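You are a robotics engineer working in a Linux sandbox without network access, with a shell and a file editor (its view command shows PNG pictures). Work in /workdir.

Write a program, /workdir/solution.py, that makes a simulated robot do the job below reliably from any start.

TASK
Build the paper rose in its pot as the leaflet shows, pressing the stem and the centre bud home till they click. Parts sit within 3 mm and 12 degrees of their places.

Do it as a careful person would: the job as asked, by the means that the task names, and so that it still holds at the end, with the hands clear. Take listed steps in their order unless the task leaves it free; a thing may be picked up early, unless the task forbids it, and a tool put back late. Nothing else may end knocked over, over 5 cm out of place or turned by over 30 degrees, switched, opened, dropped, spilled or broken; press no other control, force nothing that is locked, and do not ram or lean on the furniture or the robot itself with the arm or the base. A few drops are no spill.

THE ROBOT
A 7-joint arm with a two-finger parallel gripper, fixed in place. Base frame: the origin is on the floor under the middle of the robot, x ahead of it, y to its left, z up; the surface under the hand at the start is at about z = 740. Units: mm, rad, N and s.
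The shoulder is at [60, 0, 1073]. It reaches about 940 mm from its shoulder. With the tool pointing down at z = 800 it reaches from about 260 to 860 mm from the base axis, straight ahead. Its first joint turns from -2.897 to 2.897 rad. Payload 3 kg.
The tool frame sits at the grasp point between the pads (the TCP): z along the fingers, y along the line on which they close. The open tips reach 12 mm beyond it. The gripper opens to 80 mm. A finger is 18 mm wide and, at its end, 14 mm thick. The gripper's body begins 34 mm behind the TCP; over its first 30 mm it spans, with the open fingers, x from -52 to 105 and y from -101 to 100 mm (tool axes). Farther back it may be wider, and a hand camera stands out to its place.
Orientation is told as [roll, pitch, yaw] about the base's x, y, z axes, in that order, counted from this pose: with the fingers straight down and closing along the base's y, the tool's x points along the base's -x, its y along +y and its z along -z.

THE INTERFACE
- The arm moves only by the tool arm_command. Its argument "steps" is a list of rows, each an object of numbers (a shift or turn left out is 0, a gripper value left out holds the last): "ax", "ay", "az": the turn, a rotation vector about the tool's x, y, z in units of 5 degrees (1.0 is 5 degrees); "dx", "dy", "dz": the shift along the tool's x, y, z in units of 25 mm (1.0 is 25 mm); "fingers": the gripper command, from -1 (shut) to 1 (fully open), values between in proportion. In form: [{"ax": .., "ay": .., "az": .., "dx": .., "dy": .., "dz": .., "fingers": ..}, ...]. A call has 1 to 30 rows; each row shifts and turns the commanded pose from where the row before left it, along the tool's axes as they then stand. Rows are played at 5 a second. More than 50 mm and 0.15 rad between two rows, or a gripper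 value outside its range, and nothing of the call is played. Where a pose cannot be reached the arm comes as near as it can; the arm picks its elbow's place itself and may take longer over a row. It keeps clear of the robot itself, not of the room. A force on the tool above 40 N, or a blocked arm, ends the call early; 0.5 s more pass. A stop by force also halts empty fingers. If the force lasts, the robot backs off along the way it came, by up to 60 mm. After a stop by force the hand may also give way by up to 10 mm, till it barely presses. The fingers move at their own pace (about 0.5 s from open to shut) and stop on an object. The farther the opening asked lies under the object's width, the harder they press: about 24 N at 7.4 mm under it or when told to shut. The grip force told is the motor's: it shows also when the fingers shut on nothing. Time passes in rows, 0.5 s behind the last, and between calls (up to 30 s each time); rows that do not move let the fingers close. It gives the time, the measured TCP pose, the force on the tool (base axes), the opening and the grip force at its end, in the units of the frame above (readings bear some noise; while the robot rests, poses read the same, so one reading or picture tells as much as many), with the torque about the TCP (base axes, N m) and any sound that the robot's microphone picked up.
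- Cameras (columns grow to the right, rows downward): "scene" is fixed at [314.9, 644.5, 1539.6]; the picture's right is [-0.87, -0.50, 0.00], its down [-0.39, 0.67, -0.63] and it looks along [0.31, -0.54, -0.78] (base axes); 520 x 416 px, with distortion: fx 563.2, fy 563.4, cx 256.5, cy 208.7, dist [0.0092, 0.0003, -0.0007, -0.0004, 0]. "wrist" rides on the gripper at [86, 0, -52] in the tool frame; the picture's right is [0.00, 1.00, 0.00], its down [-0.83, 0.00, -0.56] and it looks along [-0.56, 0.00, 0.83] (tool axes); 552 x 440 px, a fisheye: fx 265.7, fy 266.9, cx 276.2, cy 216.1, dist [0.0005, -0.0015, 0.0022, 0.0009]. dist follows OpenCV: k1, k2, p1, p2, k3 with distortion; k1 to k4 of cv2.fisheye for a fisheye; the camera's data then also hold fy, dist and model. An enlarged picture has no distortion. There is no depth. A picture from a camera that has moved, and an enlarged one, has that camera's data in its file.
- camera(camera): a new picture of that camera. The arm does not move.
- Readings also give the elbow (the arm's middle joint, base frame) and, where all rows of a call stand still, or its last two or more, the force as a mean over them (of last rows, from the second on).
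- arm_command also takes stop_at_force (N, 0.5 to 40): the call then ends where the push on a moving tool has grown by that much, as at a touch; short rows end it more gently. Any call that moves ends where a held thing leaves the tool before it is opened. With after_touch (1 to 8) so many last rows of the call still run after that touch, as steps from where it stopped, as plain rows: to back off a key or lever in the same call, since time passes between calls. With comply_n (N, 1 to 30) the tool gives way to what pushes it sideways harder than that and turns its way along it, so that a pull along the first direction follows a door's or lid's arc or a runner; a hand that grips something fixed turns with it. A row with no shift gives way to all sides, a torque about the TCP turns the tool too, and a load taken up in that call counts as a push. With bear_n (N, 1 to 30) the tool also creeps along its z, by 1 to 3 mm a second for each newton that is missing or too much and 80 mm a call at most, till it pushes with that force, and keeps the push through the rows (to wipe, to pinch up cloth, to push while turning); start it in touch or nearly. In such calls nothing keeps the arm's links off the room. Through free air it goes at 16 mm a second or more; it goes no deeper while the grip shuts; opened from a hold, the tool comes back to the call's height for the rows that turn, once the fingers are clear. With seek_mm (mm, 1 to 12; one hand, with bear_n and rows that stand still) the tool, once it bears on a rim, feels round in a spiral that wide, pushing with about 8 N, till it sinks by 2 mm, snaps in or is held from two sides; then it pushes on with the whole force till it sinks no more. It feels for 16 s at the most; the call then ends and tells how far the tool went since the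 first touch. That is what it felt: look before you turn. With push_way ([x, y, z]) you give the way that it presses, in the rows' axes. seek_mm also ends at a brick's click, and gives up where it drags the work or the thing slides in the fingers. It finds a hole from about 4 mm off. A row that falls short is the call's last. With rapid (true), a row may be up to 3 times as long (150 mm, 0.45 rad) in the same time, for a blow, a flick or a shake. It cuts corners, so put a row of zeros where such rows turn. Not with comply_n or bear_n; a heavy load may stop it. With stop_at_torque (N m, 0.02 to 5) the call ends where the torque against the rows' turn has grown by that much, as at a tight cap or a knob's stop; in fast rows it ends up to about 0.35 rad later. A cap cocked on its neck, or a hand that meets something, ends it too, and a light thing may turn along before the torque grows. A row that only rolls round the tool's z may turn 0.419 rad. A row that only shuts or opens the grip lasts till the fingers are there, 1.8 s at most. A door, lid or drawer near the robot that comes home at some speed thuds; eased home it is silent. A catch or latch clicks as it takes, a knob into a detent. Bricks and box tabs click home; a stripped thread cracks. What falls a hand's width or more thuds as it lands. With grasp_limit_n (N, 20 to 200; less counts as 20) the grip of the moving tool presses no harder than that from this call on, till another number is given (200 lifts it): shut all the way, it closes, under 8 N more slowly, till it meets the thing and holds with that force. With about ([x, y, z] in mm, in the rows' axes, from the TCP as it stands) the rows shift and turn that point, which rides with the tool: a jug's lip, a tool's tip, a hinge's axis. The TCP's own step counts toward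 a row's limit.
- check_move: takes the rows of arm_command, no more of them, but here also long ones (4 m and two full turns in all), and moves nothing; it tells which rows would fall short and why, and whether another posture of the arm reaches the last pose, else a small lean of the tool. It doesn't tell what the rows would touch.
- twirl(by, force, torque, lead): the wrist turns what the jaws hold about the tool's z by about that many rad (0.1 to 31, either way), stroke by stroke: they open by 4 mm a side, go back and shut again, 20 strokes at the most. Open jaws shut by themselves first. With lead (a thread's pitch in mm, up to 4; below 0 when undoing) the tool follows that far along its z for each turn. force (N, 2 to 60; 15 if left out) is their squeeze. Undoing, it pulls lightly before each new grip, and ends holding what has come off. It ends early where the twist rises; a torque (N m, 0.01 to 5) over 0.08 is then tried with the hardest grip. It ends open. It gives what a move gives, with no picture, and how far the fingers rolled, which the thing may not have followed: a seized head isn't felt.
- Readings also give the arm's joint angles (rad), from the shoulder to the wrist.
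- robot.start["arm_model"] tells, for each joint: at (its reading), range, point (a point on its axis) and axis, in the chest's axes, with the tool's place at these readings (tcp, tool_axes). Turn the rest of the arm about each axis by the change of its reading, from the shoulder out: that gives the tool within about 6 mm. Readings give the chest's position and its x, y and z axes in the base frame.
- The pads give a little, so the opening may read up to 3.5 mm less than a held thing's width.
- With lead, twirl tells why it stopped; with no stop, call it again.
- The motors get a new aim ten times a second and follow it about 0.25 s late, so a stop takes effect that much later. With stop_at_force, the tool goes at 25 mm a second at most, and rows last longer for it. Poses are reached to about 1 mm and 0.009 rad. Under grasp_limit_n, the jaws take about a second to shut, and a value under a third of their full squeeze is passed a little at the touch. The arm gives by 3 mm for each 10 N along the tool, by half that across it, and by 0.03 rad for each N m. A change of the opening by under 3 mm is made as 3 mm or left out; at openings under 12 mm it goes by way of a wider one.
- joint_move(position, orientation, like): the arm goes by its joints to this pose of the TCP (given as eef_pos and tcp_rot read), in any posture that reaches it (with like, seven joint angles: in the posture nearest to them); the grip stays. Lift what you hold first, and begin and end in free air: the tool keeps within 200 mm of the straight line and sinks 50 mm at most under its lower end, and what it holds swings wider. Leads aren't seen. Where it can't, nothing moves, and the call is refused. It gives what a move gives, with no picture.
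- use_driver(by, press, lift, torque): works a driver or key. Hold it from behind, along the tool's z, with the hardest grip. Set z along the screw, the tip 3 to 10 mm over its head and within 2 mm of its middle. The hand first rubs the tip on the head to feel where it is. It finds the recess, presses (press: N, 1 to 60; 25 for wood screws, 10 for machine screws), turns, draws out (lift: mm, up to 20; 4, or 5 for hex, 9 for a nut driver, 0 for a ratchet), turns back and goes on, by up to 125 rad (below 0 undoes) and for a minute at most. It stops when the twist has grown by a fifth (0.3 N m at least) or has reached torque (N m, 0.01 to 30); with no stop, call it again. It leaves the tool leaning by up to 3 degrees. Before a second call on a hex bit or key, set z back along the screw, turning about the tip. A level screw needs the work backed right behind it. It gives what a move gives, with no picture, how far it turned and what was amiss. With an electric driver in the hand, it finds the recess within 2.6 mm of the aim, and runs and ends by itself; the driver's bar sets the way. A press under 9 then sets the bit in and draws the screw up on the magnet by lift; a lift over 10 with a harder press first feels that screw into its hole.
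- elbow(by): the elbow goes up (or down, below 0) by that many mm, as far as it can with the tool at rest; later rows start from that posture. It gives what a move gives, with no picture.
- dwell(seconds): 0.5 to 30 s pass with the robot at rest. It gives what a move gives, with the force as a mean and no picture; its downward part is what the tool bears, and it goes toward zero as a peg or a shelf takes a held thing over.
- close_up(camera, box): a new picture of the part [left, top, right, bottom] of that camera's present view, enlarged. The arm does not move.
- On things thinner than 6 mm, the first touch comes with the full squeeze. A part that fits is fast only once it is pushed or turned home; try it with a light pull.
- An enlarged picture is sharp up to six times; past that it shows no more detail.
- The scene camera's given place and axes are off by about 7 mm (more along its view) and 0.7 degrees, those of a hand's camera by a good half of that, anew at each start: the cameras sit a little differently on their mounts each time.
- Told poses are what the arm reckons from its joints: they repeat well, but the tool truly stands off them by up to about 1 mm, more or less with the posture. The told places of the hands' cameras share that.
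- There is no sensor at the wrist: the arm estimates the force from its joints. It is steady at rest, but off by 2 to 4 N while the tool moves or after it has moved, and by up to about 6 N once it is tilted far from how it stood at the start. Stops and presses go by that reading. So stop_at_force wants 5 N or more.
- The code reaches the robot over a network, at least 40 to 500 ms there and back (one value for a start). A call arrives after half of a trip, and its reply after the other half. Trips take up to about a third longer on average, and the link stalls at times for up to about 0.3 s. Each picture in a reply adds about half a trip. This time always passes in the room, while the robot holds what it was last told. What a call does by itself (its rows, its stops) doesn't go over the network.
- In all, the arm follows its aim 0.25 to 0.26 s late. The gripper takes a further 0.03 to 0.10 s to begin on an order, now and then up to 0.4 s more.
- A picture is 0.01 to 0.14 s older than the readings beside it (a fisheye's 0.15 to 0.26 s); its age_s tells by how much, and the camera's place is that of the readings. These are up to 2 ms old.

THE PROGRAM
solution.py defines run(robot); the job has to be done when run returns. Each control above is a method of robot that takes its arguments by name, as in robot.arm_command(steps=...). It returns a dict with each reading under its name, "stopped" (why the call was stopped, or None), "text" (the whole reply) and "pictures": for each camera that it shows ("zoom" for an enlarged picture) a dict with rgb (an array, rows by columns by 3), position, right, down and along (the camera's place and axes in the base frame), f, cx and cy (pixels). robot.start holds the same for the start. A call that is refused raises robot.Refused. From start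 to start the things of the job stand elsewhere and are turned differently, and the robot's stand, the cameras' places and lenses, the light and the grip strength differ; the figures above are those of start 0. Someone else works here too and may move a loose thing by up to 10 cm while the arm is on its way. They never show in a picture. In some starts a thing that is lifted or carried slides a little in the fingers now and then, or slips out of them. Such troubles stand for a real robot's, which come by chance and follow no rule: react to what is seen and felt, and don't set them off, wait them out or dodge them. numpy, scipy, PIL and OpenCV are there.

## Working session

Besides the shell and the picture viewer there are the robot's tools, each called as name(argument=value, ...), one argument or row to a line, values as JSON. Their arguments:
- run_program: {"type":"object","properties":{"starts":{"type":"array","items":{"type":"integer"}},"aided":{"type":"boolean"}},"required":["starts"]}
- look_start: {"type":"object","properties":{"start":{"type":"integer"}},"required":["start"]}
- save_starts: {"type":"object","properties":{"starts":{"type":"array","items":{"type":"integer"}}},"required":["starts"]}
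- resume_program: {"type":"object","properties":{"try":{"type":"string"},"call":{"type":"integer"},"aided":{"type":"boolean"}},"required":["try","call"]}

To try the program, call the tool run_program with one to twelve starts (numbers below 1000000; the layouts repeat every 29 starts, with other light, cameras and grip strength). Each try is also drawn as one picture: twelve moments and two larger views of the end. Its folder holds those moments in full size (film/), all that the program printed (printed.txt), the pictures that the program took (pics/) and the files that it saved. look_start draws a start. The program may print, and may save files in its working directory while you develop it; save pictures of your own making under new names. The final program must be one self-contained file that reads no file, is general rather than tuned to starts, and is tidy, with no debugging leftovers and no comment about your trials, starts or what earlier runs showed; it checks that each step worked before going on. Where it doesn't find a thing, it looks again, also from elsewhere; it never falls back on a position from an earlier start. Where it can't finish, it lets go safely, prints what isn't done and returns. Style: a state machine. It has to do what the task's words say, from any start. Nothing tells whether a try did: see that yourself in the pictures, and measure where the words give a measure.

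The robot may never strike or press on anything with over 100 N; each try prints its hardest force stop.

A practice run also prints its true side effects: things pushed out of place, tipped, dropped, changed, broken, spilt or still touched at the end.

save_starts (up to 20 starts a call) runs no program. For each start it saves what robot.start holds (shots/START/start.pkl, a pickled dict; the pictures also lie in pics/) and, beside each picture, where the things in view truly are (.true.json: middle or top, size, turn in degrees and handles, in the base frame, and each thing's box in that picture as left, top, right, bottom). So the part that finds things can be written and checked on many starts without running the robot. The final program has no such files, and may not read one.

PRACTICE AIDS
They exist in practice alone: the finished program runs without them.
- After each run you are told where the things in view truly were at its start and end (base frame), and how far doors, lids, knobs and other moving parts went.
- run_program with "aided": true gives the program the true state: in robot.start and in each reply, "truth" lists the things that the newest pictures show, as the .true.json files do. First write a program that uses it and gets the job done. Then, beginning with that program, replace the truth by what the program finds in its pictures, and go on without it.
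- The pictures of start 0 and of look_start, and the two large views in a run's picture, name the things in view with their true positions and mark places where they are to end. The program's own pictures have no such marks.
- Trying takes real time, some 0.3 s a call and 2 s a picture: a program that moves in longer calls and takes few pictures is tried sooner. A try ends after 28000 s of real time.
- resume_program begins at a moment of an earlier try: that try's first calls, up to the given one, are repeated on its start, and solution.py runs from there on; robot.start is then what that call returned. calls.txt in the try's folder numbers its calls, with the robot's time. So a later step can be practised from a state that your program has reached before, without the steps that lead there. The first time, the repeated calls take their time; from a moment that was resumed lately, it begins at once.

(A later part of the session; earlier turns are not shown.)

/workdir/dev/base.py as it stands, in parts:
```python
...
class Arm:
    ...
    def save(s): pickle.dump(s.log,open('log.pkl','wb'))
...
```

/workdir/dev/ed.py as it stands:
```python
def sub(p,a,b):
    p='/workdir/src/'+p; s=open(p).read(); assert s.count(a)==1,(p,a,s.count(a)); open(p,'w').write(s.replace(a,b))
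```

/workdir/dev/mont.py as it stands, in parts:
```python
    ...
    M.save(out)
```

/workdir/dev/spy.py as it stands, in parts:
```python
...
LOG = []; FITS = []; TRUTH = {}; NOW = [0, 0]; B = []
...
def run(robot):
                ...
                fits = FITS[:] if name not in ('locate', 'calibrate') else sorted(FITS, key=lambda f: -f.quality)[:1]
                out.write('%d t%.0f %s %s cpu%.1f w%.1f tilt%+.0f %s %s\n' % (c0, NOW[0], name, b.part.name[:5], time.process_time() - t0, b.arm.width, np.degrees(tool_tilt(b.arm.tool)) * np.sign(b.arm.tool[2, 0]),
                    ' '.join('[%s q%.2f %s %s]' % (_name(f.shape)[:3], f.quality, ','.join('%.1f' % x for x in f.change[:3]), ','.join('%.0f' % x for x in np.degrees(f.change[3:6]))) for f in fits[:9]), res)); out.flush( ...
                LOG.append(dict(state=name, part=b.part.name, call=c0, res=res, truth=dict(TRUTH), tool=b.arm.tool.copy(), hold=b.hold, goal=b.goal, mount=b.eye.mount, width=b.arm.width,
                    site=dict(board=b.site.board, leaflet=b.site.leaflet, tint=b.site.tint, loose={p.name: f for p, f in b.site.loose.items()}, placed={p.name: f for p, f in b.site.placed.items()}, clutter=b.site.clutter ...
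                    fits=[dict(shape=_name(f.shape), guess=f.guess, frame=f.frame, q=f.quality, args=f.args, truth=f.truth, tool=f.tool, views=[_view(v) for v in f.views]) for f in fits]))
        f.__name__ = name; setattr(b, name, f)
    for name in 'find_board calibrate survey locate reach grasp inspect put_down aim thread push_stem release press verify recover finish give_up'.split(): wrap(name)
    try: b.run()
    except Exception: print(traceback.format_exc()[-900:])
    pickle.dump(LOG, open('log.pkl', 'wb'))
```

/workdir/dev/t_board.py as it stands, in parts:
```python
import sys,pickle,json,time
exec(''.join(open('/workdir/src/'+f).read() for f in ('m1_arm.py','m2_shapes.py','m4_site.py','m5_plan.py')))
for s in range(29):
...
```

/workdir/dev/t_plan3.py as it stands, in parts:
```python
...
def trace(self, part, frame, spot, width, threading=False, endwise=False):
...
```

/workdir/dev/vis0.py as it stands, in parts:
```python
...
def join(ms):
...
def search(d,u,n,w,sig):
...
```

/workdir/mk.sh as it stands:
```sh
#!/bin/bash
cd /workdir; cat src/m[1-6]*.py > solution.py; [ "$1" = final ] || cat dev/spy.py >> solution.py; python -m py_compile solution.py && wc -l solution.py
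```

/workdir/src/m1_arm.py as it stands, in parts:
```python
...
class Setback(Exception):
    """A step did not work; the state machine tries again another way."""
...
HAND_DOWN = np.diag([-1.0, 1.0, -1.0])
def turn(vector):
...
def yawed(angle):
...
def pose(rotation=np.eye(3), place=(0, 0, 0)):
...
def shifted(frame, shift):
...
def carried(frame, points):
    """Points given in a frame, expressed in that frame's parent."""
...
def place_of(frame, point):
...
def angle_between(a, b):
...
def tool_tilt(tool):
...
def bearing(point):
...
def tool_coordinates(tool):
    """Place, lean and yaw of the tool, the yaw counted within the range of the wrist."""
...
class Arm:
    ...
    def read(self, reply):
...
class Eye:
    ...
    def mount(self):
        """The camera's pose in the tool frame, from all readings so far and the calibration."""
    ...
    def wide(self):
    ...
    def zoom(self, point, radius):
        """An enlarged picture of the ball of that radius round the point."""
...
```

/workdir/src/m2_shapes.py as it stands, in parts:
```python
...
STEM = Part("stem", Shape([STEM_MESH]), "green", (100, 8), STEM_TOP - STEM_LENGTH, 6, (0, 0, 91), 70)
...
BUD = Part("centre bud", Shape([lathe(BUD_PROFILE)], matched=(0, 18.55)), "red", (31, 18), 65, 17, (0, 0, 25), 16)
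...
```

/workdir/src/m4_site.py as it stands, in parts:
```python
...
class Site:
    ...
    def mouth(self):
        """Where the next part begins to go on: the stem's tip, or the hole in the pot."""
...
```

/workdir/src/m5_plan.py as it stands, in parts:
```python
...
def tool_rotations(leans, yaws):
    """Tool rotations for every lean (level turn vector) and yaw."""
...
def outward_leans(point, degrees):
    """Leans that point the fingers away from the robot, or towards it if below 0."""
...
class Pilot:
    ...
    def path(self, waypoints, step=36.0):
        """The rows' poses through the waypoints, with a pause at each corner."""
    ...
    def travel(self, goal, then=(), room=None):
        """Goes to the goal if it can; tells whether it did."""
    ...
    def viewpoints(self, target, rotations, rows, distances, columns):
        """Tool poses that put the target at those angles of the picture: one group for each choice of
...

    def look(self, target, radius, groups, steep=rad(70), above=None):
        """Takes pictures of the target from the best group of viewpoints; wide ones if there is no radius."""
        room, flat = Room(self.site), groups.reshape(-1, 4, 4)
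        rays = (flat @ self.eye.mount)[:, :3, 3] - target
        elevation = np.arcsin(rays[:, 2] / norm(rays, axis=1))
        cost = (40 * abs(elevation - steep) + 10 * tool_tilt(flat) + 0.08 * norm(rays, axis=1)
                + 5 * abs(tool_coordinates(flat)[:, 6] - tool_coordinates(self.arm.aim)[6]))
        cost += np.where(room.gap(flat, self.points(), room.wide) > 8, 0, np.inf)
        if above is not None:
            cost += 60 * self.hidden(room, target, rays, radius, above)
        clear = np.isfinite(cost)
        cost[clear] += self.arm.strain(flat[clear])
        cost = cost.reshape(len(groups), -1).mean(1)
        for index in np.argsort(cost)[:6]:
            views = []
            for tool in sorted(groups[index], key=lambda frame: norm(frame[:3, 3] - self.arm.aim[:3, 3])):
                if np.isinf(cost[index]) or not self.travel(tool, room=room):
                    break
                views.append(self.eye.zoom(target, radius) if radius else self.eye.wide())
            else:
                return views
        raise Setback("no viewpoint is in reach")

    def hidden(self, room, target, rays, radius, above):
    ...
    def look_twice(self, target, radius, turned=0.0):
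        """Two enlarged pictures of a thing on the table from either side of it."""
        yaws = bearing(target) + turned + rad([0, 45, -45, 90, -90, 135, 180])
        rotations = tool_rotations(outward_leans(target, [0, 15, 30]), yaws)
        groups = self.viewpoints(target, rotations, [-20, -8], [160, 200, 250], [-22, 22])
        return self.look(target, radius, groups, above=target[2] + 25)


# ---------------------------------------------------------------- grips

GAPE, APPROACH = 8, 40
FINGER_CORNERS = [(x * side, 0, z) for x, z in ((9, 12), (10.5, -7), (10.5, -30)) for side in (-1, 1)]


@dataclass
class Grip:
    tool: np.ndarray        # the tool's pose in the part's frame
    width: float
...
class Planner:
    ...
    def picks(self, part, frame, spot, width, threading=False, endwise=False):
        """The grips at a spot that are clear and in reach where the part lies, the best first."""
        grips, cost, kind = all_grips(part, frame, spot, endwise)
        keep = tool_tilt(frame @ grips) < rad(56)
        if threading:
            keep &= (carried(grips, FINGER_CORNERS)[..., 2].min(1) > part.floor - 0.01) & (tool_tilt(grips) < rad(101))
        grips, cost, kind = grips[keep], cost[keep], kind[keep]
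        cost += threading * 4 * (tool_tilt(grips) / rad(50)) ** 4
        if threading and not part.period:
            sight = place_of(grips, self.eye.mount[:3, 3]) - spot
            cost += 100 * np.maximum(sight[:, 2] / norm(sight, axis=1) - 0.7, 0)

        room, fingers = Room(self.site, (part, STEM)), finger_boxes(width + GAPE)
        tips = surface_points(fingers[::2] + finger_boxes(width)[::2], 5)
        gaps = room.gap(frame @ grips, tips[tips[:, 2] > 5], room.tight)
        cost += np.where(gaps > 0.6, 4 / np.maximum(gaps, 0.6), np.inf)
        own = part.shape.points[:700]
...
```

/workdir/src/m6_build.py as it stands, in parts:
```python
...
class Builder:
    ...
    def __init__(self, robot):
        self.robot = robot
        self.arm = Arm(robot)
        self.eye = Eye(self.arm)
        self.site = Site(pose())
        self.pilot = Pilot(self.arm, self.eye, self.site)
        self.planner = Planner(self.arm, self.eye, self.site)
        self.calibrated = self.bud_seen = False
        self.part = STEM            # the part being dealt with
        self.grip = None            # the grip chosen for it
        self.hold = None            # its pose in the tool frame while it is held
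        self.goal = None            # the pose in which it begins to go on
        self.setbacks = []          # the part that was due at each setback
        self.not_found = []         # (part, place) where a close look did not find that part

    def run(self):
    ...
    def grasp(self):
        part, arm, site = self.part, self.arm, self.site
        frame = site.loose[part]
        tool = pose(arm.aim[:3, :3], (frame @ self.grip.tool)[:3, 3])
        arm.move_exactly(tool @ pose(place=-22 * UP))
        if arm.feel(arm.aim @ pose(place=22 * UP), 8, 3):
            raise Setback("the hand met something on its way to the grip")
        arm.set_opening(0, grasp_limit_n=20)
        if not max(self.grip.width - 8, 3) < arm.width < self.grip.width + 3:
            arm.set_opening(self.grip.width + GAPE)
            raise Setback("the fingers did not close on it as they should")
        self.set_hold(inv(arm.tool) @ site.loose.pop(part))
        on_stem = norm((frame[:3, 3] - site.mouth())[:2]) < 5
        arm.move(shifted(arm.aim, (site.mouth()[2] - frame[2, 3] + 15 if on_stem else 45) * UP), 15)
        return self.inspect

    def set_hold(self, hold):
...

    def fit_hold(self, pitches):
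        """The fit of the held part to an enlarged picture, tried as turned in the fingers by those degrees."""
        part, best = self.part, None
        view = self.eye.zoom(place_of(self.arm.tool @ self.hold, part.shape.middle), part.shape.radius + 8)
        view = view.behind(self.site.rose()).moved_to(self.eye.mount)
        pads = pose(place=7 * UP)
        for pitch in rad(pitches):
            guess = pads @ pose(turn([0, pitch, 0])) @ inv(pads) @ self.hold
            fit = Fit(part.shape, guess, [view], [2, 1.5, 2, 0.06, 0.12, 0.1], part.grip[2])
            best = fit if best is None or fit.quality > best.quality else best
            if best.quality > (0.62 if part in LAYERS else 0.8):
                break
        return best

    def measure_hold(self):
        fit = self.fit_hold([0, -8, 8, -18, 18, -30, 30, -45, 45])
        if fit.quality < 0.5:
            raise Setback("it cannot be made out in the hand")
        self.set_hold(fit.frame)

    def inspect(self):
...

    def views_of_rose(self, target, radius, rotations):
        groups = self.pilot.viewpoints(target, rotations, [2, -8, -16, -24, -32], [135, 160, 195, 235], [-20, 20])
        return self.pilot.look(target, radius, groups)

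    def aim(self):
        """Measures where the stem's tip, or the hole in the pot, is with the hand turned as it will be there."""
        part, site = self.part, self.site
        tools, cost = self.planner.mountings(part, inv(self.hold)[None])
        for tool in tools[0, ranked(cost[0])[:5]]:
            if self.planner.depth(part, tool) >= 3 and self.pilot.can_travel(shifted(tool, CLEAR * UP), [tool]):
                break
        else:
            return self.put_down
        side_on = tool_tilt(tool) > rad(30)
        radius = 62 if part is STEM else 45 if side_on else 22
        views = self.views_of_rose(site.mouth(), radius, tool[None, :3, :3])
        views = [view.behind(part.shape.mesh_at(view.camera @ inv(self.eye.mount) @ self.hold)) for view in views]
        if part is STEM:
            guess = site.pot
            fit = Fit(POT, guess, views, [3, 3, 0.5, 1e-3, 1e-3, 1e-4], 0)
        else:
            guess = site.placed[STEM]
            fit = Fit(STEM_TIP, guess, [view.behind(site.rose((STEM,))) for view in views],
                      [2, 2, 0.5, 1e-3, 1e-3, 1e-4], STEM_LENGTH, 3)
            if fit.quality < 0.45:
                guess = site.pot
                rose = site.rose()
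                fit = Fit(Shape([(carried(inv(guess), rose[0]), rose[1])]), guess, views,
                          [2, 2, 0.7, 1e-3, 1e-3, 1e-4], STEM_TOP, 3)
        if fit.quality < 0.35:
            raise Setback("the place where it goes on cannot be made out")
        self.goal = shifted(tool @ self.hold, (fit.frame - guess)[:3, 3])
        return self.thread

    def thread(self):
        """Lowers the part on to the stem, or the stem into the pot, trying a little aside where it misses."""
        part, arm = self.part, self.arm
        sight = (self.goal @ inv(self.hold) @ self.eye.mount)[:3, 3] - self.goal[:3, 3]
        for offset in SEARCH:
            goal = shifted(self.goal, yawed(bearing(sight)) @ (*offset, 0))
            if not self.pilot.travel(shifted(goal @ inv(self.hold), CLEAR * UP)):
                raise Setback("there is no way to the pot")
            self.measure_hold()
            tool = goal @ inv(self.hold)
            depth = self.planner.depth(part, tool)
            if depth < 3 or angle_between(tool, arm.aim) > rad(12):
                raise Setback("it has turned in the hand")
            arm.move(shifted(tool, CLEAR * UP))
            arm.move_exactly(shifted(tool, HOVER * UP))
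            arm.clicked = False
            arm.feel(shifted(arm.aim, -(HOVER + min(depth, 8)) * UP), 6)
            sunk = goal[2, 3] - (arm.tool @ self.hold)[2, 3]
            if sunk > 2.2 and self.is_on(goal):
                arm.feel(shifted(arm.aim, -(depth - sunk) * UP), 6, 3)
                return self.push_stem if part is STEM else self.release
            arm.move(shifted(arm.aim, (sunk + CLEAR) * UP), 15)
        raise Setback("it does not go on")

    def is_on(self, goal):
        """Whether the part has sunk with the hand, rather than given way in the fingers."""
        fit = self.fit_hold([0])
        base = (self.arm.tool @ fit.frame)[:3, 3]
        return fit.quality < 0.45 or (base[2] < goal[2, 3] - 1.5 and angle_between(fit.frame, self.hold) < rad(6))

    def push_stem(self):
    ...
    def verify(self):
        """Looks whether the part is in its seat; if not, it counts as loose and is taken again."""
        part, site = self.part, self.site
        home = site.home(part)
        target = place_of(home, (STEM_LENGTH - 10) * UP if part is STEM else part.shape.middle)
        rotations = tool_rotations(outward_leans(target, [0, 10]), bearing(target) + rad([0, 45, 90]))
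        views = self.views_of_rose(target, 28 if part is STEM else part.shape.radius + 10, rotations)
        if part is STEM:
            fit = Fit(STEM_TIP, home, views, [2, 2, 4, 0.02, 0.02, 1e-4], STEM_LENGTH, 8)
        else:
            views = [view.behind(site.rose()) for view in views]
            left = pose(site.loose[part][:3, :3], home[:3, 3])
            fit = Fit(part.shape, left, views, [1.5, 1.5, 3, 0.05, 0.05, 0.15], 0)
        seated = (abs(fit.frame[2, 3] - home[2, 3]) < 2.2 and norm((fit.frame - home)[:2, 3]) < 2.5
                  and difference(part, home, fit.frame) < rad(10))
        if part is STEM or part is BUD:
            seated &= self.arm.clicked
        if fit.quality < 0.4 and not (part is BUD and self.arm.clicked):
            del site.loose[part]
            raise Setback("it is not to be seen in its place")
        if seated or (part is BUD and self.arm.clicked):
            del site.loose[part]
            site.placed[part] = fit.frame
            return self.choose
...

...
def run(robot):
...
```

```bash
cd /workdir/runs; for s in 2 3 5 7; do grep -B3 "turned in the hand" 022_start$s/trace.txt | grep -v check: | cut -c1-200; echo; done; grep -h "check:" 022_start*/trace.txt | sed 's/.*(row [0-9]*: //; s/short by.*rad//' | sort | uniq -c; grep -h "no viewpoint\|has moved" 022_start*/trace.txt | cut -c1-120
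```

```text
261 t291 aim calyx cpu0.5 w38.6 tilt+4 [tip q0.91 0.1,-0.3,-0.3 0,-0,0] 
      feel False [ 0.2 -0.3 -8.2]
      feel False [ 1.1  0.  -8.6]
270 t323 thread calyx cpu1.3 w38.6 tilt+9 [cal q0.88 -0.6,0.0,0.3 -0,-0,-0] [cal q0.90 0.0,-0.1,-0.8 -0,-8,1] [cal q0.91 0.2,-0.0,-0.9 -0,-8,1] [cal q0.92 0.9,-0.1,-1.6 -0,-13,1] [cal q0.92 0.9,-0.1,-

220 t240 aim calyx cpu0.5 w38.7 tilt+1 [tip q0.92 0.1,0.1,0.1 0,-0,-0] 
      feel False [ 0.1 -0.2 -7.6]
      feel False [ 1.  -0.2 -7.6]
229 t274 thread calyx cpu1.8 w38.7 tilt+7 [cal q0.89 -0.5,0.0,0.3 0,-0,-0] [cal q0.90 0.2,-0.0,-0.7 0,-6,0] [cal q0.90 0.1,0.0,-0.7 0,-6,0] [cal q0.94 1.2,-0.0,-2.0 0,-17,0] [cal q0.76 1.0,-0.0,-1.8 0

197 t248 aim calyx cpu0.7 w38.6 tilt+1 [tip q0.89 0.0,0.1,0.0 0,-0,0] 
      feel False [-0.1  0.1 -8.4]
      feel True [ 0.7  0.1 -3.4]
206 t287 thread calyx cpu1.4 w38.6 tilt+9 [cal q0.89 -0.5,0.0,0.3 0,-0,-0] [cal q0.90 0.1,-0.0,-0.9 -0,-8,-0] [cal q0.91 0.1,0.0,-0.9 -0,-8,-0] [cal q0.93 0.9,-0.0,-1.5 -0,-13,0] [cal q0.93 0.9,-0.1,-

467 t547 grasp red p cpu0.0 w24.4 tilt+0  
474 t548 inspect red p cpu0.3 w24.4 tilt+0 [red q0.83 0.4,-0.1,0.2 1,1,-1] 
476 t558 aim red p cpu0.4 w24.2 tilt-1 [tip q0.90 -0.3,0.2,-0.1 -0,0,-0] 
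485 t562 thread red p cpu0.4 w24.2 tilt-1 [red q0.85 -0.8,0.1,-3.2 -0,-0,-2] SETBACK it has turned in the hand
--
602 t700 grasp centr cpu0.0 w16.0 tilt+0  
612 t701 inspect centr cpu0.1 w16.0 tilt+0 [cen q0.93 0.2,-0.2,0.0 -1,1,-0] 
614 t710 aim centr cpu0.4 w15.8 tilt-2 [tip q0.90 -0.4,0.2,-0.1 -0,0,0] 
623 t714 thread centr cpu0.2 w15.8 tilt-2 [cen q0.93 0.0,-0.0,0.0 0,1,-0] SETBACK it has turned in the hand

     14 joint 5, 6 at its end (1 is at the shoulder); ; another posture of the arm reaches the last pose)
      7 joint 6 at its end (1 is at the shoulder); ; another posture of the arm reaches the last pose)
291 t313 reach cream cpu1.1 w60.1 tilt-0 [cre q0.09 -0.6,0.6,0.0 -0,-0,-0] SETBACK it has moved
595 t653 aim centr cpu0.5 w15.6 tilt-68  SETBACK no viewpoint is in reach
220 t242 aim calyx cpu0.5 w38.6 tilt+10  SETBACK no viewpoint is in reach
224 t244 aim calyx cpu0.3 w38.6 tilt+10  SETBACK no viewpoint is in reach
228 t247 aim calyx cpu0.4 w38.6 tilt+10  SETBACK no viewpoint is in reach
680 t708 aim centr cpu0.5 w15.5 tilt-60  SETBACK no viewpoint is in reach
715 t726 aim centr cpu0.4 w15.5 tilt-60  SETBACK no viewpoint is in reach
177 t193 reach calyx cpu1.1 w49.5 tilt+0 [cal q0.08 2.7,-1.0,-0.4 0,0,1] SETBACK it has moved
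638 t633 aim centr cpu0.2 w15.3 tilt-27  SETBACK no viewpoint is in reach
642 t636 aim centr cpu0.2 w15.3 tilt-27  SETBACK no viewpoint is in reach
646 t638 aim centr cpu0.2 w15.3 tilt-27  SETBACK no viewpoint is in reach
298 t353 aim white cpu0.2 w56.4 tilt-8  SETBACK no viewpoint is in reach
302 t357 aim white cpu0.2 w56.4 tilt-8  SETBACK no viewpoint is in reach
573 t654 aim centr cpu0.2 w15.6 tilt-24  SETBACK no viewpoint is in reach
577 t657 aim centr cpu0.2 w15.6 tilt-25  SETBACK no viewpoint is in reach
581 t660 aim centr cpu0.2 w15.6 tilt-25  SETBACK no viewpoint is in reach
```

```bash
cd /workdir/dev; python - <<'EOF'
from ed import sub
F='m6_build.py'
sub(F,'''        self.set_hold(inv(arm.tool) @ site.loose.pop(part))
''','''        self.set_hold(inv(arm.tool) @ site.loose.pop(part))
        self.gauge_hold()
''')
sub(F,'''    def fit_hold(self, pitches):
        """The fit of the held part to an enlarged picture, tried as turned in the fingers by those degrees."""
''','''    def gauge_hold(self):
        """One picture tells a part's distance poorly, so its error is noted while the part still lies where it was."""
        self.misjudged = np.zeros(3)
        frame, quality = self.fit_hold([0])
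        seen, known = [place_of(hold, self.part.shape.middle) for hold in (frame, self.hold)]
        ray = (seen - self.eye.mount[:3, 3]) / norm(seen - self.eye.mount[:3, 3])
        if quality > 0.55 and norm(seen - known) < 4:
            self.misjudged = 0.8 * ray * (ray @ (seen - known))

    def fit_hold(self, pitches):
        """The held part's pose and the quality of its fit, tried as turned in the fingers by those degrees."""
''')
sub(F,'''            guess = pads @ pose(turn([0, pitch, 0])) @ inv(pads) @ self.hold
''','''            guess = shifted(pads @ pose(turn([0, pitch, 0])) @ inv(pads) @ self.hold, self.misjudged)
''')
sub(F,'''        return best

    def measure_hold(self):
        fit = self.fit_hold([0, -8, 8, -18, 18, -30, 30, -45, 45])
        if fit.quality < 0.5:
            raise Setback("it cannot be made out in the hand")
        self.set_hold(fit.frame)
''','''        return shifted(best.frame, -self.misjudged), best.quality

    def measure_hold(self):
        frame, quality = self.fit_hold([0, -8, 8, -18, 18, -30, 30, -45, 45])
        if quality < 0.5:
            raise Setback("it cannot be made out in the hand")
        self.set_hold(frame)
''')
sub(F,'''        fit = self.fit_hold([0])
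        base = (self.arm.tool @ fit.frame)[:3, 3]
        return fit.quality < 0.45 or (base[2] < goal[2, 3] - 1.5 and angle_between(fit.frame, self.hold) < rad(6))
''','''        frame, quality = self.fit_hold([0])
        sunk = goal[2, 3] - (self.arm.tool @ frame)[2, 3]
        return quality < 0.45 or (sunk > 1.5 and angle_between(frame, self.hold) < rad(6))
''')
sub(F,'''        self.goal = None ''','''        self.misjudged = None       # the error with which pictures give that pose
        self.goal = None ''')
sub(F,"if depth < 3 or angle_between(tool, arm.aim) > rad(12):","if depth < 2.5 or angle_between(tool, arm.aim) > rad(15):")
sub(F,"if sunk > 2.2 and self.is_on(goal):","if sunk > min(depth - 1, 2.6) and self.is_on(goal):")
sub(F,'''    def views_of_rose(self, target, radius, rotations):
        groups = self.pilot.viewpoints(target, rotations, [2, -8, -16, -24, -32], [135, 160, 195, 235], [-20, 20])
        return self.pilot.look(target, radius, groups)

''','')
sub(F,'''        side_on = tool_tilt(tool) > rad(30)
        radius = 62 if part is STEM else 45 if side_on else 22
        views = self.views_of_rose(site.mouth(), radius, tool[None, :3, :3])
''','''        radius = 62 if part is STEM else 40 if tool_tilt(tool) > rad(30) else 22
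        views = self.pilot.look_like(site.mouth(), radius, tool)
''')
sub(F,'''        rotations = tool_rotations(outward_leans(target, [0, 10]), bearing(target) + rad([0, 45, 90]))
        views = self.views_of_rose(target, 28 if part is STEM else part.shape.radius + 10, rotations)
''','''        upright = pose(yawed(bearing(target)) @ HAND_DOWN, target)
        views = self.pilot.look_like(target, 28 if part is STEM else part.shape.radius + 10, upright)
''')
P='m5_plan.py'
sub(P,"    def look(self, target, radius, groups, steep=rad(70), above=None):","    def look(self, target, radius, groups, steep=rad(70), above=None, cost=0.0):")
sub(P,'''        cost = (40 * abs(elevation - steep) + 10 * tool_tilt(flat) + 0.08 * norm(rays, axis=1)
                + 5 * abs(tool_coordinates(flat)[:, 6] - tool_coordinates(self.arm.aim)[6]))
''','''        cost = (np.repeat(cost + np.zeros(len(groups)), groups.shape[1]) + 40 * abs(elevation - steep)
                + 10 * tool_tilt(flat) + 0.08 * norm(rays, axis=1)
                + 5 * abs(tool_coordinates(flat)[:, 6] - tool_coordinates(self.arm.aim)[6]))
''')
sub(P,'''        for index in np.argsort(cost)[:6]:
            views = []
            for tool in sorted(groups[index], key=lambda frame: norm(frame[:3, 3] - self.arm.aim[:3, 3])):
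                if np.isinf(cost[index]) or not self.travel(tool, room=room):
                    break
                views.append(self.eye.zoom(target, radius) if radius else self.eye.wide())
            else:
                return views
        raise Setback("no viewpoint is in reach")
''','''        for _ in range(12):
            if np.isinf(cost.min()):
                break
            group, views = groups[cost.argmin()], []
            for tool in sorted(group, key=lambda frame: norm(frame[:3, 3] - self.arm.aim[:3, 3])):
                if not self.travel(tool, room=room):
                    break
                views.append(self.eye.zoom(target, radius) if radius else self.eye.wide())
            else:
                return views
            cost[cost.argmin()] = np.inf
            cost += 15 * (angle_between(groups[:, 0], group[0]) < 0.01)
        raise Setback("no viewpoint is in reach")
''')
sub(P,'''        return self.look(target, radius, groups, above=target[2] + 25)
''','''        return self.look(target, radius, groups, above=target[2] + 25)

    def look_like(self, target, radius, tool):
        """Two enlarged pictures with the hand turned much like that pose, so that the errors of both cancel."""
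        lean, yaw = tool_coordinates(tool)[3:6], tool_coordinates(tool)[6]
        leans = np.r_[np.outer([1, 0.65, 0.3], lean), lean / 2 + outward_leans(target, [15])]
        rotations = tool_rotations(leans, yaw + rad([0, 35, -35]))
        groups = np.concatenate([self.viewpoints(target, rotations, [2, -14, -30], [135, 165, 210], columns)
                                 for columns in ([-20, 20], [-36, 0], [0, 36])])
        askew = np.repeat([0, 6, 6], len(groups) // 3)
        return self.look(target, radius, groups, cost=60 * angle_between(groups[:, 0], tool) + askew)
''')
sub(P,'''        if threading:
            keep &= (carried(grips, FINGER_CORNERS)[..., 2].min(1) > part.floor - 0.01) & (tool_tilt(grips) < rad(101))
''','''        if threading:
            spare = carried(grips, FINGER_CORNERS)[..., 2].min(1) - part.floor
            keep &= (spare > -0.01) & (tool_tilt(grips) < rad(101))
            cost += (part is BUD) * 8 / (abs(spare) + 1.5)
''')
s=open('spy.py').read()
s=s.replace("    try: b.run()\n","    import builtins; said = []; globals()['print'] = lambda t: said.append(t.replace(' petal layer', '')[:48] if 'Trace' not in t and 'line' not in t else t)\n    try: b.run()\n").replace("    pickle.dump(LOG","    builtins.print('; '.join(said)); pickle.dump(LOG")
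open('spy.py','w').write(s)
EOF
cat > /workdir/dev/rep.py <<'EOF'
"""Summary of runs: end state against the truth, misses in threading."""
import sys,glob,re,pickle,numpy as np
for d in sorted(sum([glob.glob('/workdir/runs/%s_start*'%r) for r in sys.argv[1:]],[]),key=lambda d:int(d.split('start')[1])):
    o=[];feel=[]
    for l in open(d+'/trace.txt'):
        w=l.split()
        if w[0]=='feel': feel.append(('T' if w[1]=='True' else '')+re.sub(r'\s+',' ',l[l.index('['):].strip()).replace('[ ','['))
        elif w[0] in('call','check:'):
            if 'stopped' in l: o.append('STOP(%s)'%l[l.index('stopped')+8:][:70].strip())
        else:
            if w[2]=='thread' and len(feel)>2: o.append(w[3]+''.join(feel[:-1][:4]))
            if w[2]=='put_down': o.append('put:'+w[3])
            if 'SETBACK' in l: o.append('%s/%s!'%(w[2],w[3]))
            if w[2]=='thread' and w[3]=='centr': o.append('bud'+re.search(r'tilt(\S+)',l).group(1))
            feel=[]
    print(d.split('start')[1],' '.join(o))
EOF
/workdir/mk.sh
```

```text
1796 solution.py
```

run_program(
  starts=[9,10,11,12,13,14,15,16],
  aided=true,
)

```text
start 9: the program ran to its end; ended at 652 s after 573 calls; force stops 0; side effects: none; picture: runs/023_start9/film.png
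truly, at the start (base frame, mm): leaf sprig middle [749.0, 388.0, 764.0], turned -175.0 degrees; green calyx middle [493.0, 262.0, 750.0], turned -112.0 degrees; white petal layer middle [758.0, -63.0, 760.0], turned -28.0 degrees; cream petal layer middle [550.0, 402.0, 760.0], turned 101.0 degrees; pale pink petal layer middle [683.0, -122.0, 760.0], turned 1.0 degrees; deep pink petal layer middle [591.0, 82.0, 760.0], turned -46.0 degrees; red petal layer middle [657.0, 276.0, 760.0], turned 37.0 degrees; rose stem middle [737.0, 245.0, 798.0], turned -90.0 degrees; centre bud middle [627.0, 140.0, 757.0], turned 77.0 degrees
truly, at the end (base frame, mm): leaf sprig middle [708.0, 140.0, 814.0], turned 91.0 degrees; green calyx middle [708.0, 138.0, 839.0], turned -74.0 degrees; white petal layer middle [758.0, -63.0, 760.0], turned -28.0 degrees; cream petal layer middle [550.0, 402.0, 760.0], turned 101.0 degrees; pale pink petal layer middle [683.0, -122.0, 760.0], turned 1.0 degrees; deep pink petal layer middle [591.0, 82.0, 760.0], turned -46.0 degrees; red petal layer middle [657.0, 276.0, 760.0], turned 37.0 degrees; rose stem middle [707.0, 140.0, 824.0], turned 0.0 degrees; centre bud middle [630.0, 140.0, 757.0], turned -9.0 degrees; plaster-filled flower pot middle [707.0, 140.0, 774.0], turned -90.0 degrees; rose leaflet middle [955.0, 104.0, 873.0], turned -91.0 degrees; rose project board middle [667.0, 140.0, 754.0], turned -90.0 degrees
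calyx: it has moved; calyx: it has turned in the hand; calyx: a move ended early: stopped in row 10: th; calyx: a move ended early: stopped in row 7: the; calyx: it is not to be seen in its place; calyx: it is not to be seen in its place; calyx: it is not where it was expected; calyx: it is not where it was expected; calyx: it is not where it was expected; Not done: calyx, white, cream, pale pink, deep p

start 10: the program ran to its end; ended at 675 s after 641 calls; force stops 0; side effects: none; picture: runs/023_start10/film.png
truly, at the start (base frame, mm): leaf sprig middle [460.0, 247.0, 752.0], turned -105.0 degrees; green calyx middle [577.0, 305.0, 759.0], turned 157.0 degrees; white petal layer middle [722.0, -173.0, 760.0], turned 152.0 degrees; cream petal layer middle [506.0, 132.0, 760.0], turned 116.0 degrees; pale pink petal layer middle [681.0, -81.0, 760.0], turned -132.0 degrees; deep pink petal layer middle [611.0, 180.0, 760.0], turned 151.0 degrees; red petal layer middle [403.0, -158.0, 751.0], turned 92.0 degrees; rose stem middle [687.0, 195.0, 798.0], turned -90.0 degrees; centre bud middle [578.0, 27.0, 757.0], turned 126.0 degrees; plaster-filled flower pot middle [657.0, 90.0, 774.0], turned -90.0 degrees; rose project board middle [617.0, 90.0, 754.0], turned -90.0 degrees; rose leaflet middle [868.0, 135.0, 873.0], turned -88.0 degrees
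truly, at the end (base frame, mm): leaf sprig middle [657.0, 90.0, 814.0], turned 90.0 degrees; green calyx middle [659.0, 88.0, 839.0], turned -43.0 degrees; white petal layer middle [722.0, -173.0, 760.0], turned 152.0 degrees; cream petal layer middle [506.0, 132.0, 760.0], turned 116.0 degrees; pale pink petal layer middle [681.0, -81.0, 760.0], turned -132.0 degrees; deep pink petal layer middle [611.0, 180.0, 760.0], turned 151.0 degrees; red petal layer middle [403.0, -158.0, 751.0], turned 92.0 degrees; rose stem middle [657.0, 90.0, 824.0], turned -122.0 degrees; centre bud middle [580.0, 29.0, 757.0], turned 42.0 degrees; plaster-filled flower pot middle [657.0, 90.0, 774.0], turned -90.0 degrees; rose leaflet middle [868.0, 135.0, 873.0], turned -88.0 degrees; rose project board middle [617.0, 90.0, 754.0], turned -90.0 degrees
leaf sprig: a move ended early: stopped in row 1; leaf sprig: a move ended early: out of reach; leaf sprig: a move ended early: out of reach; calyx: it is not to be seen in its place; calyx: it is not where it was expected; calyx: it is not where it was expected; calyx: it is not where it was expected; calyx: it is not where it was expected; calyx: it is not where it was expected; calyx: it is not where it was expected; calyx: it is not where it was expected; calyx: it is not where it was expected; Not done: calyx, white, cream, pale pink, deep p

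start 11: the program ran to its end; ended at 660 s after 559 calls; force stops 0; side effects: none; picture: runs/023_start11/film.png
truly, at the start (base frame, mm): leaf sprig middle [593.0, 198.0, 764.0], turned -46.0 degrees; green calyx middle [591.0, -52.0, 759.0], turned -173.0 degrees; white petal layer middle [714.0, -151.0, 760.0], turned -170.0 degrees; cream petal layer middle [579.0, 301.0, 757.0], turned -79.0 degrees; pale pink petal layer middle [825.0, -8.0, 760.0], turned 81.0 degrees; deep pink petal layer middle [525.0, -39.0, 751.0], turned 109.0 degrees; red petal layer middle [820.0, 190.0, 760.0], turned 27.0 degrees; rose stem middle [787.0, 195.0, 798.0], turned -90.0 degrees; centre bud middle [691.0, 42.0, 757.0], turned 5.0 degrees
truly, at the end (base frame, mm): leaf sprig middle [757.0, 90.0, 814.0], turned -95.0 degrees; green calyx middle [758.0, 91.0, 839.0], turned 55.0 degrees; white petal layer middle [757.0, 90.0, 860.0], turned -163.0 degrees; cream petal layer middle [579.0, 301.0, 757.0], turned -78.0 degrees; pale pink petal layer middle [825.0, -8.0, 760.0], turned 81.0 degrees; deep pink petal layer middle [525.0, -39.0, 751.0], turned 109.0 degrees; red petal layer middle [820.0, 190.0, 760.0], turned 27.0 degrees; rose stem middle [757.0, 90.0, 824.0], turned -146.0 degrees; centre bud middle [691.0, 42.0, 757.0], turned 5.0 degrees; plaster-filled flower pot middle [757.0, 90.0, 774.0], turned -90.0 degrees; rose leaflet middle [997.0, 86.0, 873.0], turned -91.0 degrees; rose project board middle [717.0, 90.0, 754.0], turned -90.0 degrees
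cream: it is not where it was expected; cream: it is not where it was expected; cream: it is not where it was expected; cream: it is not where it was expected; cream: it is not where it was expected; cream: it is not where it was expected; cream: it is not where it was expected; cream: it is not where it was expected; cream: it is not where it was expected; Not done: cream, pale pink, deep pink, red, cent

start 12: the program ran to its end; ended at 637 s after 639 calls; force stops 0; side effects: none; picture: runs/023_start12/film.png
truly, at the start (base frame, mm): leaf sprig middle [863.0, 351.0, 764.0], turned 38.0 degrees; green calyx middle [759.0, 52.0, 759.0], turned -68.0 degrees; white petal layer middle [629.0, -86.0, 757.0], turned -125.0 degrees; cream petal layer middle [701.0, 404.0, 760.0], turned -32.0 degrees; pale pink petal layer middle [652.0, 114.0, 760.0], turned 159.0 degrees; deep pink petal layer middle [591.0, 30.0, 751.0], turned 91.0 degrees; red petal layer middle [825.0, -116.0, 760.0], turned -170.0 degrees; rose stem middle [837.0, 245.0, 798.0], turned -90.0 degrees; centre bud middle [703.0, 157.0, 757.0], turned 116.0 degrees
truly, at the end (base frame, mm): leaf sprig middle [807.0, 141.0, 814.0], turned 90.0 degrees; green calyx middle [807.0, 139.0, 839.0], turned -90.0 degrees; white petal layer middle [807.0, 141.0, 860.0], turned -20.0 degrees; cream petal layer middle [808.0, 141.0, 863.0], turned -91.0 degrees; pale pink petal layer middle [808.0, 140.0, 866.0], turned -19.0 degrees; deep pink petal layer middle [807.0, 141.0, 869.0], turned 54.0 degrees; red petal layer middle [808.0, 140.0, 872.0], turned -90.0 degrees; centre bud middle [807.0, 141.0, 880.0], turned -144.0 degrees; plaster-filled flower pot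 middle [807.0, 141.0, 774.0], turned -90.0 degrees; rose project board middle [767.0, 140.0, 754.0], turned -90.0 degrees; rose leaflet middle [1043.0, 133.0, 873.0], turned -85.0 degrees
The rose is built.

start 13: the program ran to its end; ended at 737 s after 631 calls; force stops 0; side effects: none; picture: runs/023_start13/film.png
truly, at the start (base frame, mm): leaf sprig middle [308.0, 692.0, 764.0], turned 67.0 degrees; green calyx middle [363.0, 784.0, 759.0], turned 116.0 degrees; white petal layer middle [360.0, 370.0, 751.0], turned 147.0 degrees; cream petal layer middle [204.0, 717.0, 760.0], turned 142.0 degrees; pale pink petal layer middle [722.0, 457.0, 760.0], turned -128.0 degrees; deep pink petal layer middle [580.0, 330.0, 760.0], turned -131.0 degrees; red petal layer middle [552.0, 530.0, 760.0], turned 122.0 degrees; rose stem middle [419.0, 694.0, 798.0], turned -45.0 degrees; centre bud middle [350.0, 570.0, 757.0], turned 41.0 degrees
truly, at the end (base frame, mm): leaf sprig middle [472.0, 599.0, 814.0], turned 135.0 degrees; white petal layer middle [472.0, 599.0, 860.0], turned 169.0 degrees; cream petal layer middle [471.0, 599.0, 863.0], turned 100.0 degrees; pale pink petal layer middle [472.0, 599.0, 866.0], turned 99.0 degrees; deep pink petal layer middle [472.0, 599.0, 869.0], turned 172.0 degrees; red petal layer middle [472.0, 599.0, 872.0], turned 28.0 degrees; centre bud middle [472.0, 599.0, 880.0], turned -68.0 degrees; plaster-filled flower pot middle [472.0, 599.0, 774.0], turned -45.0 degrees; rose leaflet middle [648.0, 774.0, 873.0], turned -42.0 degrees; rose project board middle [443.0, 571.0, 754.0], turned -45.0 degrees
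calyx: it has moved; The rose is built.

start 14: the program ran to its end; ended at 748 s after 768 calls; force stops 0; side effects: none; picture: runs/023_start14/film.png
truly, at the start (base frame, mm): leaf sprig middle [416.0, 718.0, 764.0], turned -72.0 degrees; green calyx middle [337.0, 621.0, 759.0], turned 180.0 degrees; white petal layer middle [688.0, 361.0, 760.0], turned 88.0 degrees; cream petal layer middle [312.0, 535.0, 760.0], turned -155.0 degrees; pale pink petal layer middle [600.0, 278.0, 760.0], turned -114.0 degrees; deep pink petal layer middle [477.0, 379.0, 760.0], turned -43.0 degrees; red petal layer middle [547.0, 453.0, 760.0], turned 115.0 degrees; rose stem middle [454.0, 659.0, 798.0], turned -45.0 degrees; centre bud middle [422.0, 534.0, 757.0], turned 143.0 degrees
truly, at the end (base frame, mm): leaf sprig middle [507.0, 564.0, 814.0], turned -45.0 degrees; green calyx middle [507.0, 566.0, 839.0], turned 99.0 degrees; white petal layer middle [507.0, 564.0, 860.0], turned 99.0 degrees; cream petal layer middle [507.0, 563.0, 863.0], turned -118.0 degrees; pale pink petal layer middle [507.0, 564.0, 866.0], turned -116.0 degrees; deep pink petal layer middle [507.0, 564.0, 869.0], turned -44.0 degrees; red petal layer middle [507.0, 564.0, 872.0], turned 97.0 degrees; centre bud middle [507.0, 564.0, 880.0], turned -130.0 degrees; plaster-filled flower pot middle [507.0, 564.0, 774.0], turned -45.0 degrees; rose project board middle [479.0, 535.0, 754.0], turned -45.0 degrees; rose leaflet middle [676.0, 737.0, 873.0], turned -42.0 degrees
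cream: it is not where it was expected; cream: it is not where it was expected; cream: it is not where it was expected; cream: no viewpoint is in reach; cream: no viewpoint is in reach; cream: no viewpoint is in reach; The rose is built.

start 15: the program ran to its end; ended at 673 s after 654 calls; force stops 0; side effects: none; picture: runs/023_start15/film.png
truly, at the start (base frame, mm): leaf sprig middle [613.0, 341.0, 764.0], turned -107.0 degrees; green calyx middle [781.0, 324.0, 759.0], turned 7.0 degrees; white petal layer middle [661.0, 6.0, 760.0], turned -157.0 degrees; cream petal layer middle [636.0, 483.0, 760.0], turned -56.0 degrees; pale pink petal layer middle [776.0, 59.0, 760.0], turned 171.0 degrees; deep pink petal layer middle [579.0, -83.0, 760.0], turned 149.0 degrees; red petal layer middle [544.0, 19.0, 760.0], turned 116.0 degrees; rose stem middle [737.0, 295.0, 798.0], turned -90.0 degrees; centre bud middle [627.0, 188.0, 757.0], turned -132.0 degrees
truly, at the end (base frame, mm): leaf sprig middle [707.0, 190.0, 814.0], turned -90.0 degrees; green calyx middle [709.0, 189.0, 839.0], turned -18.0 degrees; white petal layer middle [707.0, 190.0, 860.0], turned 54.0 degrees; cream petal layer middle [707.0, 190.0, 863.0], turned 125.0 degrees; pale pink petal layer middle [707.0, 190.0, 866.0], turned -161.0 degrees; deep pink petal layer middle [707.0, 190.0, 869.0], turned -90.0 degrees; red petal layer middle [707.0, 190.0, 872.0], turned 52.0 degrees; centre bud middle [707.0, 190.0, 880.0], turned -112.0 degrees; plaster-filled flower pot middle [707.0, 190.0, 774.0], turned -90.0 degrees; rose leaflet middle [935.0, 211.0, 873.0], turned -84.0 degrees; rose project board middle [667.0, 190.0, 754.0], turned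 -90.0 degrees
The rose is built.

start 16: the program ran to its end; ended at 690 s after 701 calls; force stops 0; side effects: none; picture: runs/023_start16/film.png
truly, at the start (base frame, mm): leaf sprig middle [130.0, 717.0, 764.0], turned -61.0 degrees; green calyx middle [209.0, 826.0, 759.0], turned 66.0 degrees; white petal layer middle [624.0, 456.0, 760.0], turned -60.0 degrees; cream petal layer middle [193.0, 626.0, 757.0], turned 134.0 degrees; pale pink petal layer middle [437.0, 412.0, 760.0], turned -167.0 degrees; deep pink petal layer middle [525.0, 461.0, 760.0], turned -56.0 degrees; red petal layer middle [542.0, 331.0, 760.0], turned 129.0 degrees; rose stem middle [383.0, 730.0, 798.0], turned -45.0 degrees; centre bud middle [336.0, 605.0, 757.0], turned -177.0 degrees; plaster-filled flower pot middle [436.0, 634.0, 774.0], turned -45.0 degrees; rose project board middle [408.0, 606.0, 754.0], turned -45.0 degrees
truly, at the end (base frame, mm): leaf sprig middle [437.0, 634.0, 814.0], turned 132.0 degrees; green calyx middle [436.0, 636.0, 839.0], turned 99.0 degrees; white petal layer middle [437.0, 635.0, 860.0], turned -118.0 degrees; cream petal layer middle [437.0, 635.0, 863.0], turned -46.0 degrees; pale pink petal layer middle [437.0, 635.0, 866.0], turned -117.0 degrees; deep pink petal layer middle [437.0, 634.0, 869.0], turned 172.0 degrees; red petal layer middle [436.0, 635.0, 872.0], turned -118.0 degrees; centre bud middle [437.0, 634.0, 880.0], turned -107.0 degrees; plaster-filled flower pot middle [437.0, 634.0, 774.0], turned -45.0 degrees; rose leaflet middle [565.0, 846.0, 873.0], turned -50.0 degrees; rose project board middle [408.0, 606.0, 754.0], turned -45.0 degrees
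calyx: it has turned in the hand; calyx: it has turned in the hand; The rose is built.
```

```bash
cd /workdir; python dev/rep.py 023 | cut -c1-420; echo; grep -v "check:" runs/023_start9/trace.txt | sed -n '/grasp calyx/,$p' | head -32 | cut -c1-210 | grep -v "recover\|survey"
```

```text
9 leafT[0. 0.2 -1.1][0.9 -0.3 -7.8] reach/calyx! thread/calyx! STOP(in row 10: the held thing left the tool; the commanded pose is now the) thread/calyx! STOP(in row 7: the held thing left the tool; the commanded pose is now the) survey/calyx! calyxT[-0.6 0.1 -1.7][2.5 -0.4 -5.7] verify/calyx! verify/calyx! locate/calyx! locate/calyx! locate/calyx!
10 stemT[0.2 -0.2 -0.3][1.1 -0.6 -7.5] STOP(in row 13: the arm was blocked (forearm on something outside); the com) thread/leaf! thread/leaf! thread/leaf! put:leaf calyx[-1.2 0.7 -8.8][0.9 0.1 -8.5] verify/calyx! locate/calyx! locate/calyx! locate/calyx! locate/calyx! locate/calyx! locate/calyx! locate/calyx! locate/calyx!
11 locate/cream! locate/cream! locate/cream! locate/cream! locate/cream! locate/cream! locate/cream! locate/cream! locate/cream!
12 put:centr bud-60 STOP(in row 21: the force on the tool changed by as much as was asked; the)
13 reach/calyx! bud-50 STOP(in row 23: the force on the tool changed by as much as was asked; the)
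14 locate/cream! locate/cream! locate/cream! find_board/cream! survey/cream! survey/cream! deepT[-0.4 0.3 -0.7][1. 0. -5.] put:centr bud-64 STOP(in row 23: the force on the tool changed by as much as was asked; the)
15 deepT[-0.6 0. -0.9][0.9 -0.5 -5.6] put:centr bud-63 STOP(in row 23: the force on the tool changed by as much as was asked; the)
16 calyxT[-1.2 -0.1 -1.9]T[1.3 -0.2 -2.5]T[-1.5 0.6 -2.9] thread/calyx! thread/calyx! bud-92 STOP(in row 20: the force on the tool changed by as much as was asked; the)

217 t260 grasp calyx cpu0.1 w38.0 tilt-0 [cal q0.84 -2.3,-0.9,0.7 1,-1,-1] 
224 t261 inspect calyx cpu0.1 w38.0 tilt-0 [cal q0.86 -2.6,-1.1,0.8 1,-1,-1] 
226 t271 aim calyx cpu0.6 w38.0 tilt+1 [tip q0.93 -0.0,-0.1,-0.1 -0,0,0] 
235 t276 thread calyx cpu1.1 w36.3 tilt+1 [cal q0.67 0.3,1.5,-0.1 1,1,1] [cal q0.58 1.4,1.2,1.4 0,-2,-5] [cal q0.65 0.7,1.5,-1.9 2,2,-1] [cal q0.50 -0.4,1.7,-0.3 -2,0,-1] [cal q0.68 0.2,1.5,-2.6 3,-2,1] [cal q0
240 t279 inspect calyx cpu0.8 w36.3 tilt+1 [cal q0.70 0.7,0.0,-0.6 0,-1,1] [cal q0.67 1.0,0.1,-0.3 -0,2,-1] [cal q0.69 -0.2,0.0,-0.6 1,-1,-2] [cal q0.71 0.6,0.2,1.3 0,7,-6] [cal q0.66 -0.3,-0.0,-2.1 0,2,-3] [ca
242 t287 aim calyx cpu0.6 w36.3 tilt-5 [tip q0.89 -0.1,-0.0,0.0 -0,0,0] 
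      call 264 {'stop_at_force': 6} z885.5 ['stopped in row 10: the held thing left the tool; the commanded pose is now the measured one']
251 t303 thread calyx cpu0.4 w23.8 tilt+3 [cal q0.71 -0.0,0.0,0.2 -1,-1,-4] [cal q0.81 -0.2,-0.1,1.4 -1,4,-9] SETBACK a move ended early: stopped in row 10: the held thing left the tool; the commanded pose is n
266 t318 find_board calyx cpu0.8 w23.1 tilt+8  
279 t340 calibrate calyx cpu4.6 w23.1 tilt-0 [pot q0.65 3.0,1.3,-0.0 0,0,0] 
      call 301 {} z1018.6 ['heard: thud', 'stopped in row 7: the held thing left the tool; the commanded pose is now the measured one']
315 t370 locate calyx cpu1.3 w0.0 tilt+0 [cal q0.82 -1.2,-0.0,0.8 9,20,-4] 
323 t378 reach calyx cpu0.4 w49.2 tilt+12 [cal q0.80 -0.3,-0.5,-0.5 0,-0,-0] 
328 t389 grasp calyx cpu0.1 w37.6 tilt+12 [cal q0.74 -1.5,-0.5,-1.4 2,2,1] 
337 t391 inspect calyx cpu0.2 w37.6 tilt+12 [cal q0.78 -1.6,-0.1,-1.3 2,2,1] [cal q0.82 -3.4,-0.8,-0.6 1,-1,1] 
339 t400 aim calyx cpu0.6 w37.6 tilt-26 [tip q0.95 -0.2,-0.2,-0.2 -0,-0,0] 
      feel True [-0.6  0.1 -1.7]
      feel False [ 2.5 -0.4 -5.7]
      feel False [  2.8  -1.4 -44.2]
348 t430 thread calyx cpu0.6 w37.6 tilt-21 [cal q0.84 -0.9,0.2,0.6 1,0,1] [cal q0.82 -2.6,-0.2,-0.4 0,-6,1] [cal q0.70 -1.6,-0.1,-1.3 -0,-2,-0] 
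373 t432 release calyx cpu0.0 w45.5 tilt-21  
375 t439 verify calyx cpu0.5 w45.5 tilt+0 [cal q0.28 0.4,0.2,0.2 -0,1,-2] SETBACK it is not to be seen in its place
396 t462 locate calyx cpu1.2 w45.5 tilt-0 [cal q0.84 0.4,0.1,-2.2 -20,-11,-10] 
404 t469 reach calyx cpu0.4 w49.5 tilt-8 [cal q0.86 -0.1,0.2,-0.9 0,1,1] 
409 t479 grasp calyx cpu0.1 w36.6 tilt-8 [cal q0.67 -2.7,-2.3,0.9 2,-1,-5] 
```

```bash
cd /workdir; grep -h "locate cream" runs/023_start11/trace.txt runs/023_start14/trace.txt | cut -c1-90 | sed -n '1,3p;10,14p'; grep -B4 -A1 "blocked" runs/023_start10/trace.txt | cut -c1-150 | head -7; cd dev; cat > t_x.py <<'EOF'
from lib import *
from PIL import Image
for s in (11,14):
    L=pickle.load(open('/workdir/runs/023_start%d/log.pkl'%s,'rb'))
    for a,e in list(zip(L,L[1:])):
        if e['state']=='locate' and e['part'].startswith('cream'):
            f=a['site']['loose'].get(e['part']); t=e['truth']['cream petal layer']
            print(s,None if f is None else f[:3,3].round(),t['centre'],t['tilt'],e['site']['tint'].round(2)); break
ims=[]
for s in (11,14):
    fs=sorted(glob.glob('/workdir/runs/023_start%d/pics/*zoom*.png'%s)); L=pickle.load(open('/workdir/runs/023_start%d/log.pkl'%s,'rb'))
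    c=next(e['call'] for e in L if e['state']=='locate' and e['part'].startswith('cream'))
    g=[f for f in fs if int(os.path.basename(f).split('_')[0])>c][:2]; print(c,g,len(fs),fs[-1])
    ims+=[np.array(Image.open(f).convert('RGB').resize((300,300))) for f in g]
if ims: Image.fromarray(np.hstack(ims)).save('/tmp/h.png')
EOF
python t_x.py
```

```text
293 t351 locate cream cpu1.6 w64.2 tilt+0 [cre q0.34 -2.2,0.8,1.5 10,10,1] SETBACK it is n
314 t376 locate cream cpu1.5 w64.2 tilt-0 [cre q0.22 0.7,-1.3,-4.2 -2,0,4] SETBACK it is n
335 t402 locate cream cpu1.4 w64.2 tilt-0 [cre q0.27 0.7,-0.8,-8.4 -5,5,3] SETBACK it is n
301 t295 locate cream cpu1.8 w65.0 tilt+0 [cre q0.30 -0.8,0.7,-4.1 -12,-1,9] SETBACK it is
322 t314 locate cream cpu1.4 w65.0 tilt-0 [cre q0.27 -0.9,2.7,-3.1 -1,5,3] SETBACK it is n
343 t335 locate cream cpu1.4 w65.0 tilt-15 [cre q0.27 1.4,-0.6,-7.5 -2,2,-1] SETBACK it is
413 t404 locate cream cpu1.5 w65.0 tilt+0 [cre q0.75 1.2,-0.8,-0.9 -5,-10,16] 
143 t155 grasp leaf  cpu0.2 w12.7 tilt+36 [lea q0.86 0.5,-0.8,0.4 1,0,1] 
155 t156 inspect leaf  cpu0.1 w12.7 tilt+36 [lea q0.90 0.3,-0.7,0.5 0,-0,1] 
157 t170 aim leaf  cpu1.1 w12.7 tilt-74 [tip q0.95 -0.3,0.6,0.1 -0,0,0] 
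      feel False [-0.6 -0.  -9.3]
      call 180 {'stop_at_force': 6} z860.6 ['stopped in row 13: the arm was blocked (forearm on something outside); the commanded pose is now the meas
167 t186 thread leaf  cpu0.4 w12.7 tilt-74 [lea q0.92 -0.0,0.0,0.0 0,-0,-0] [lea q0.91 0.1,0.0,-0.1 -0,-0,-0] SETBACK a move ended early: stopped in r
180 t188 recover leaf  cpu0.0 w12.7 tilt-75  
11 [575. 300. 750.] [579.0, 301.0, 757.0] 38 [0.09 0.01]
14 [311. 535. 750.] [312.0, 535.0, 760.0] 0 [ 0.12 -0.03]
293 ['/workdir/runs/023_start11/pics/294_zoom.png', '/workdir/runs/023_start11/pics/300_zoom.png'] 79 /workdir/runs/023_start11/pics/609_zoom.png
301 ['/workdir/runs/023_start14/pics/304_zoom.png', '/workdir/runs/023_start14/pics/308_zoom.png'] 123 /workdir/runs/023_start14/pics/819_zoom.png
```

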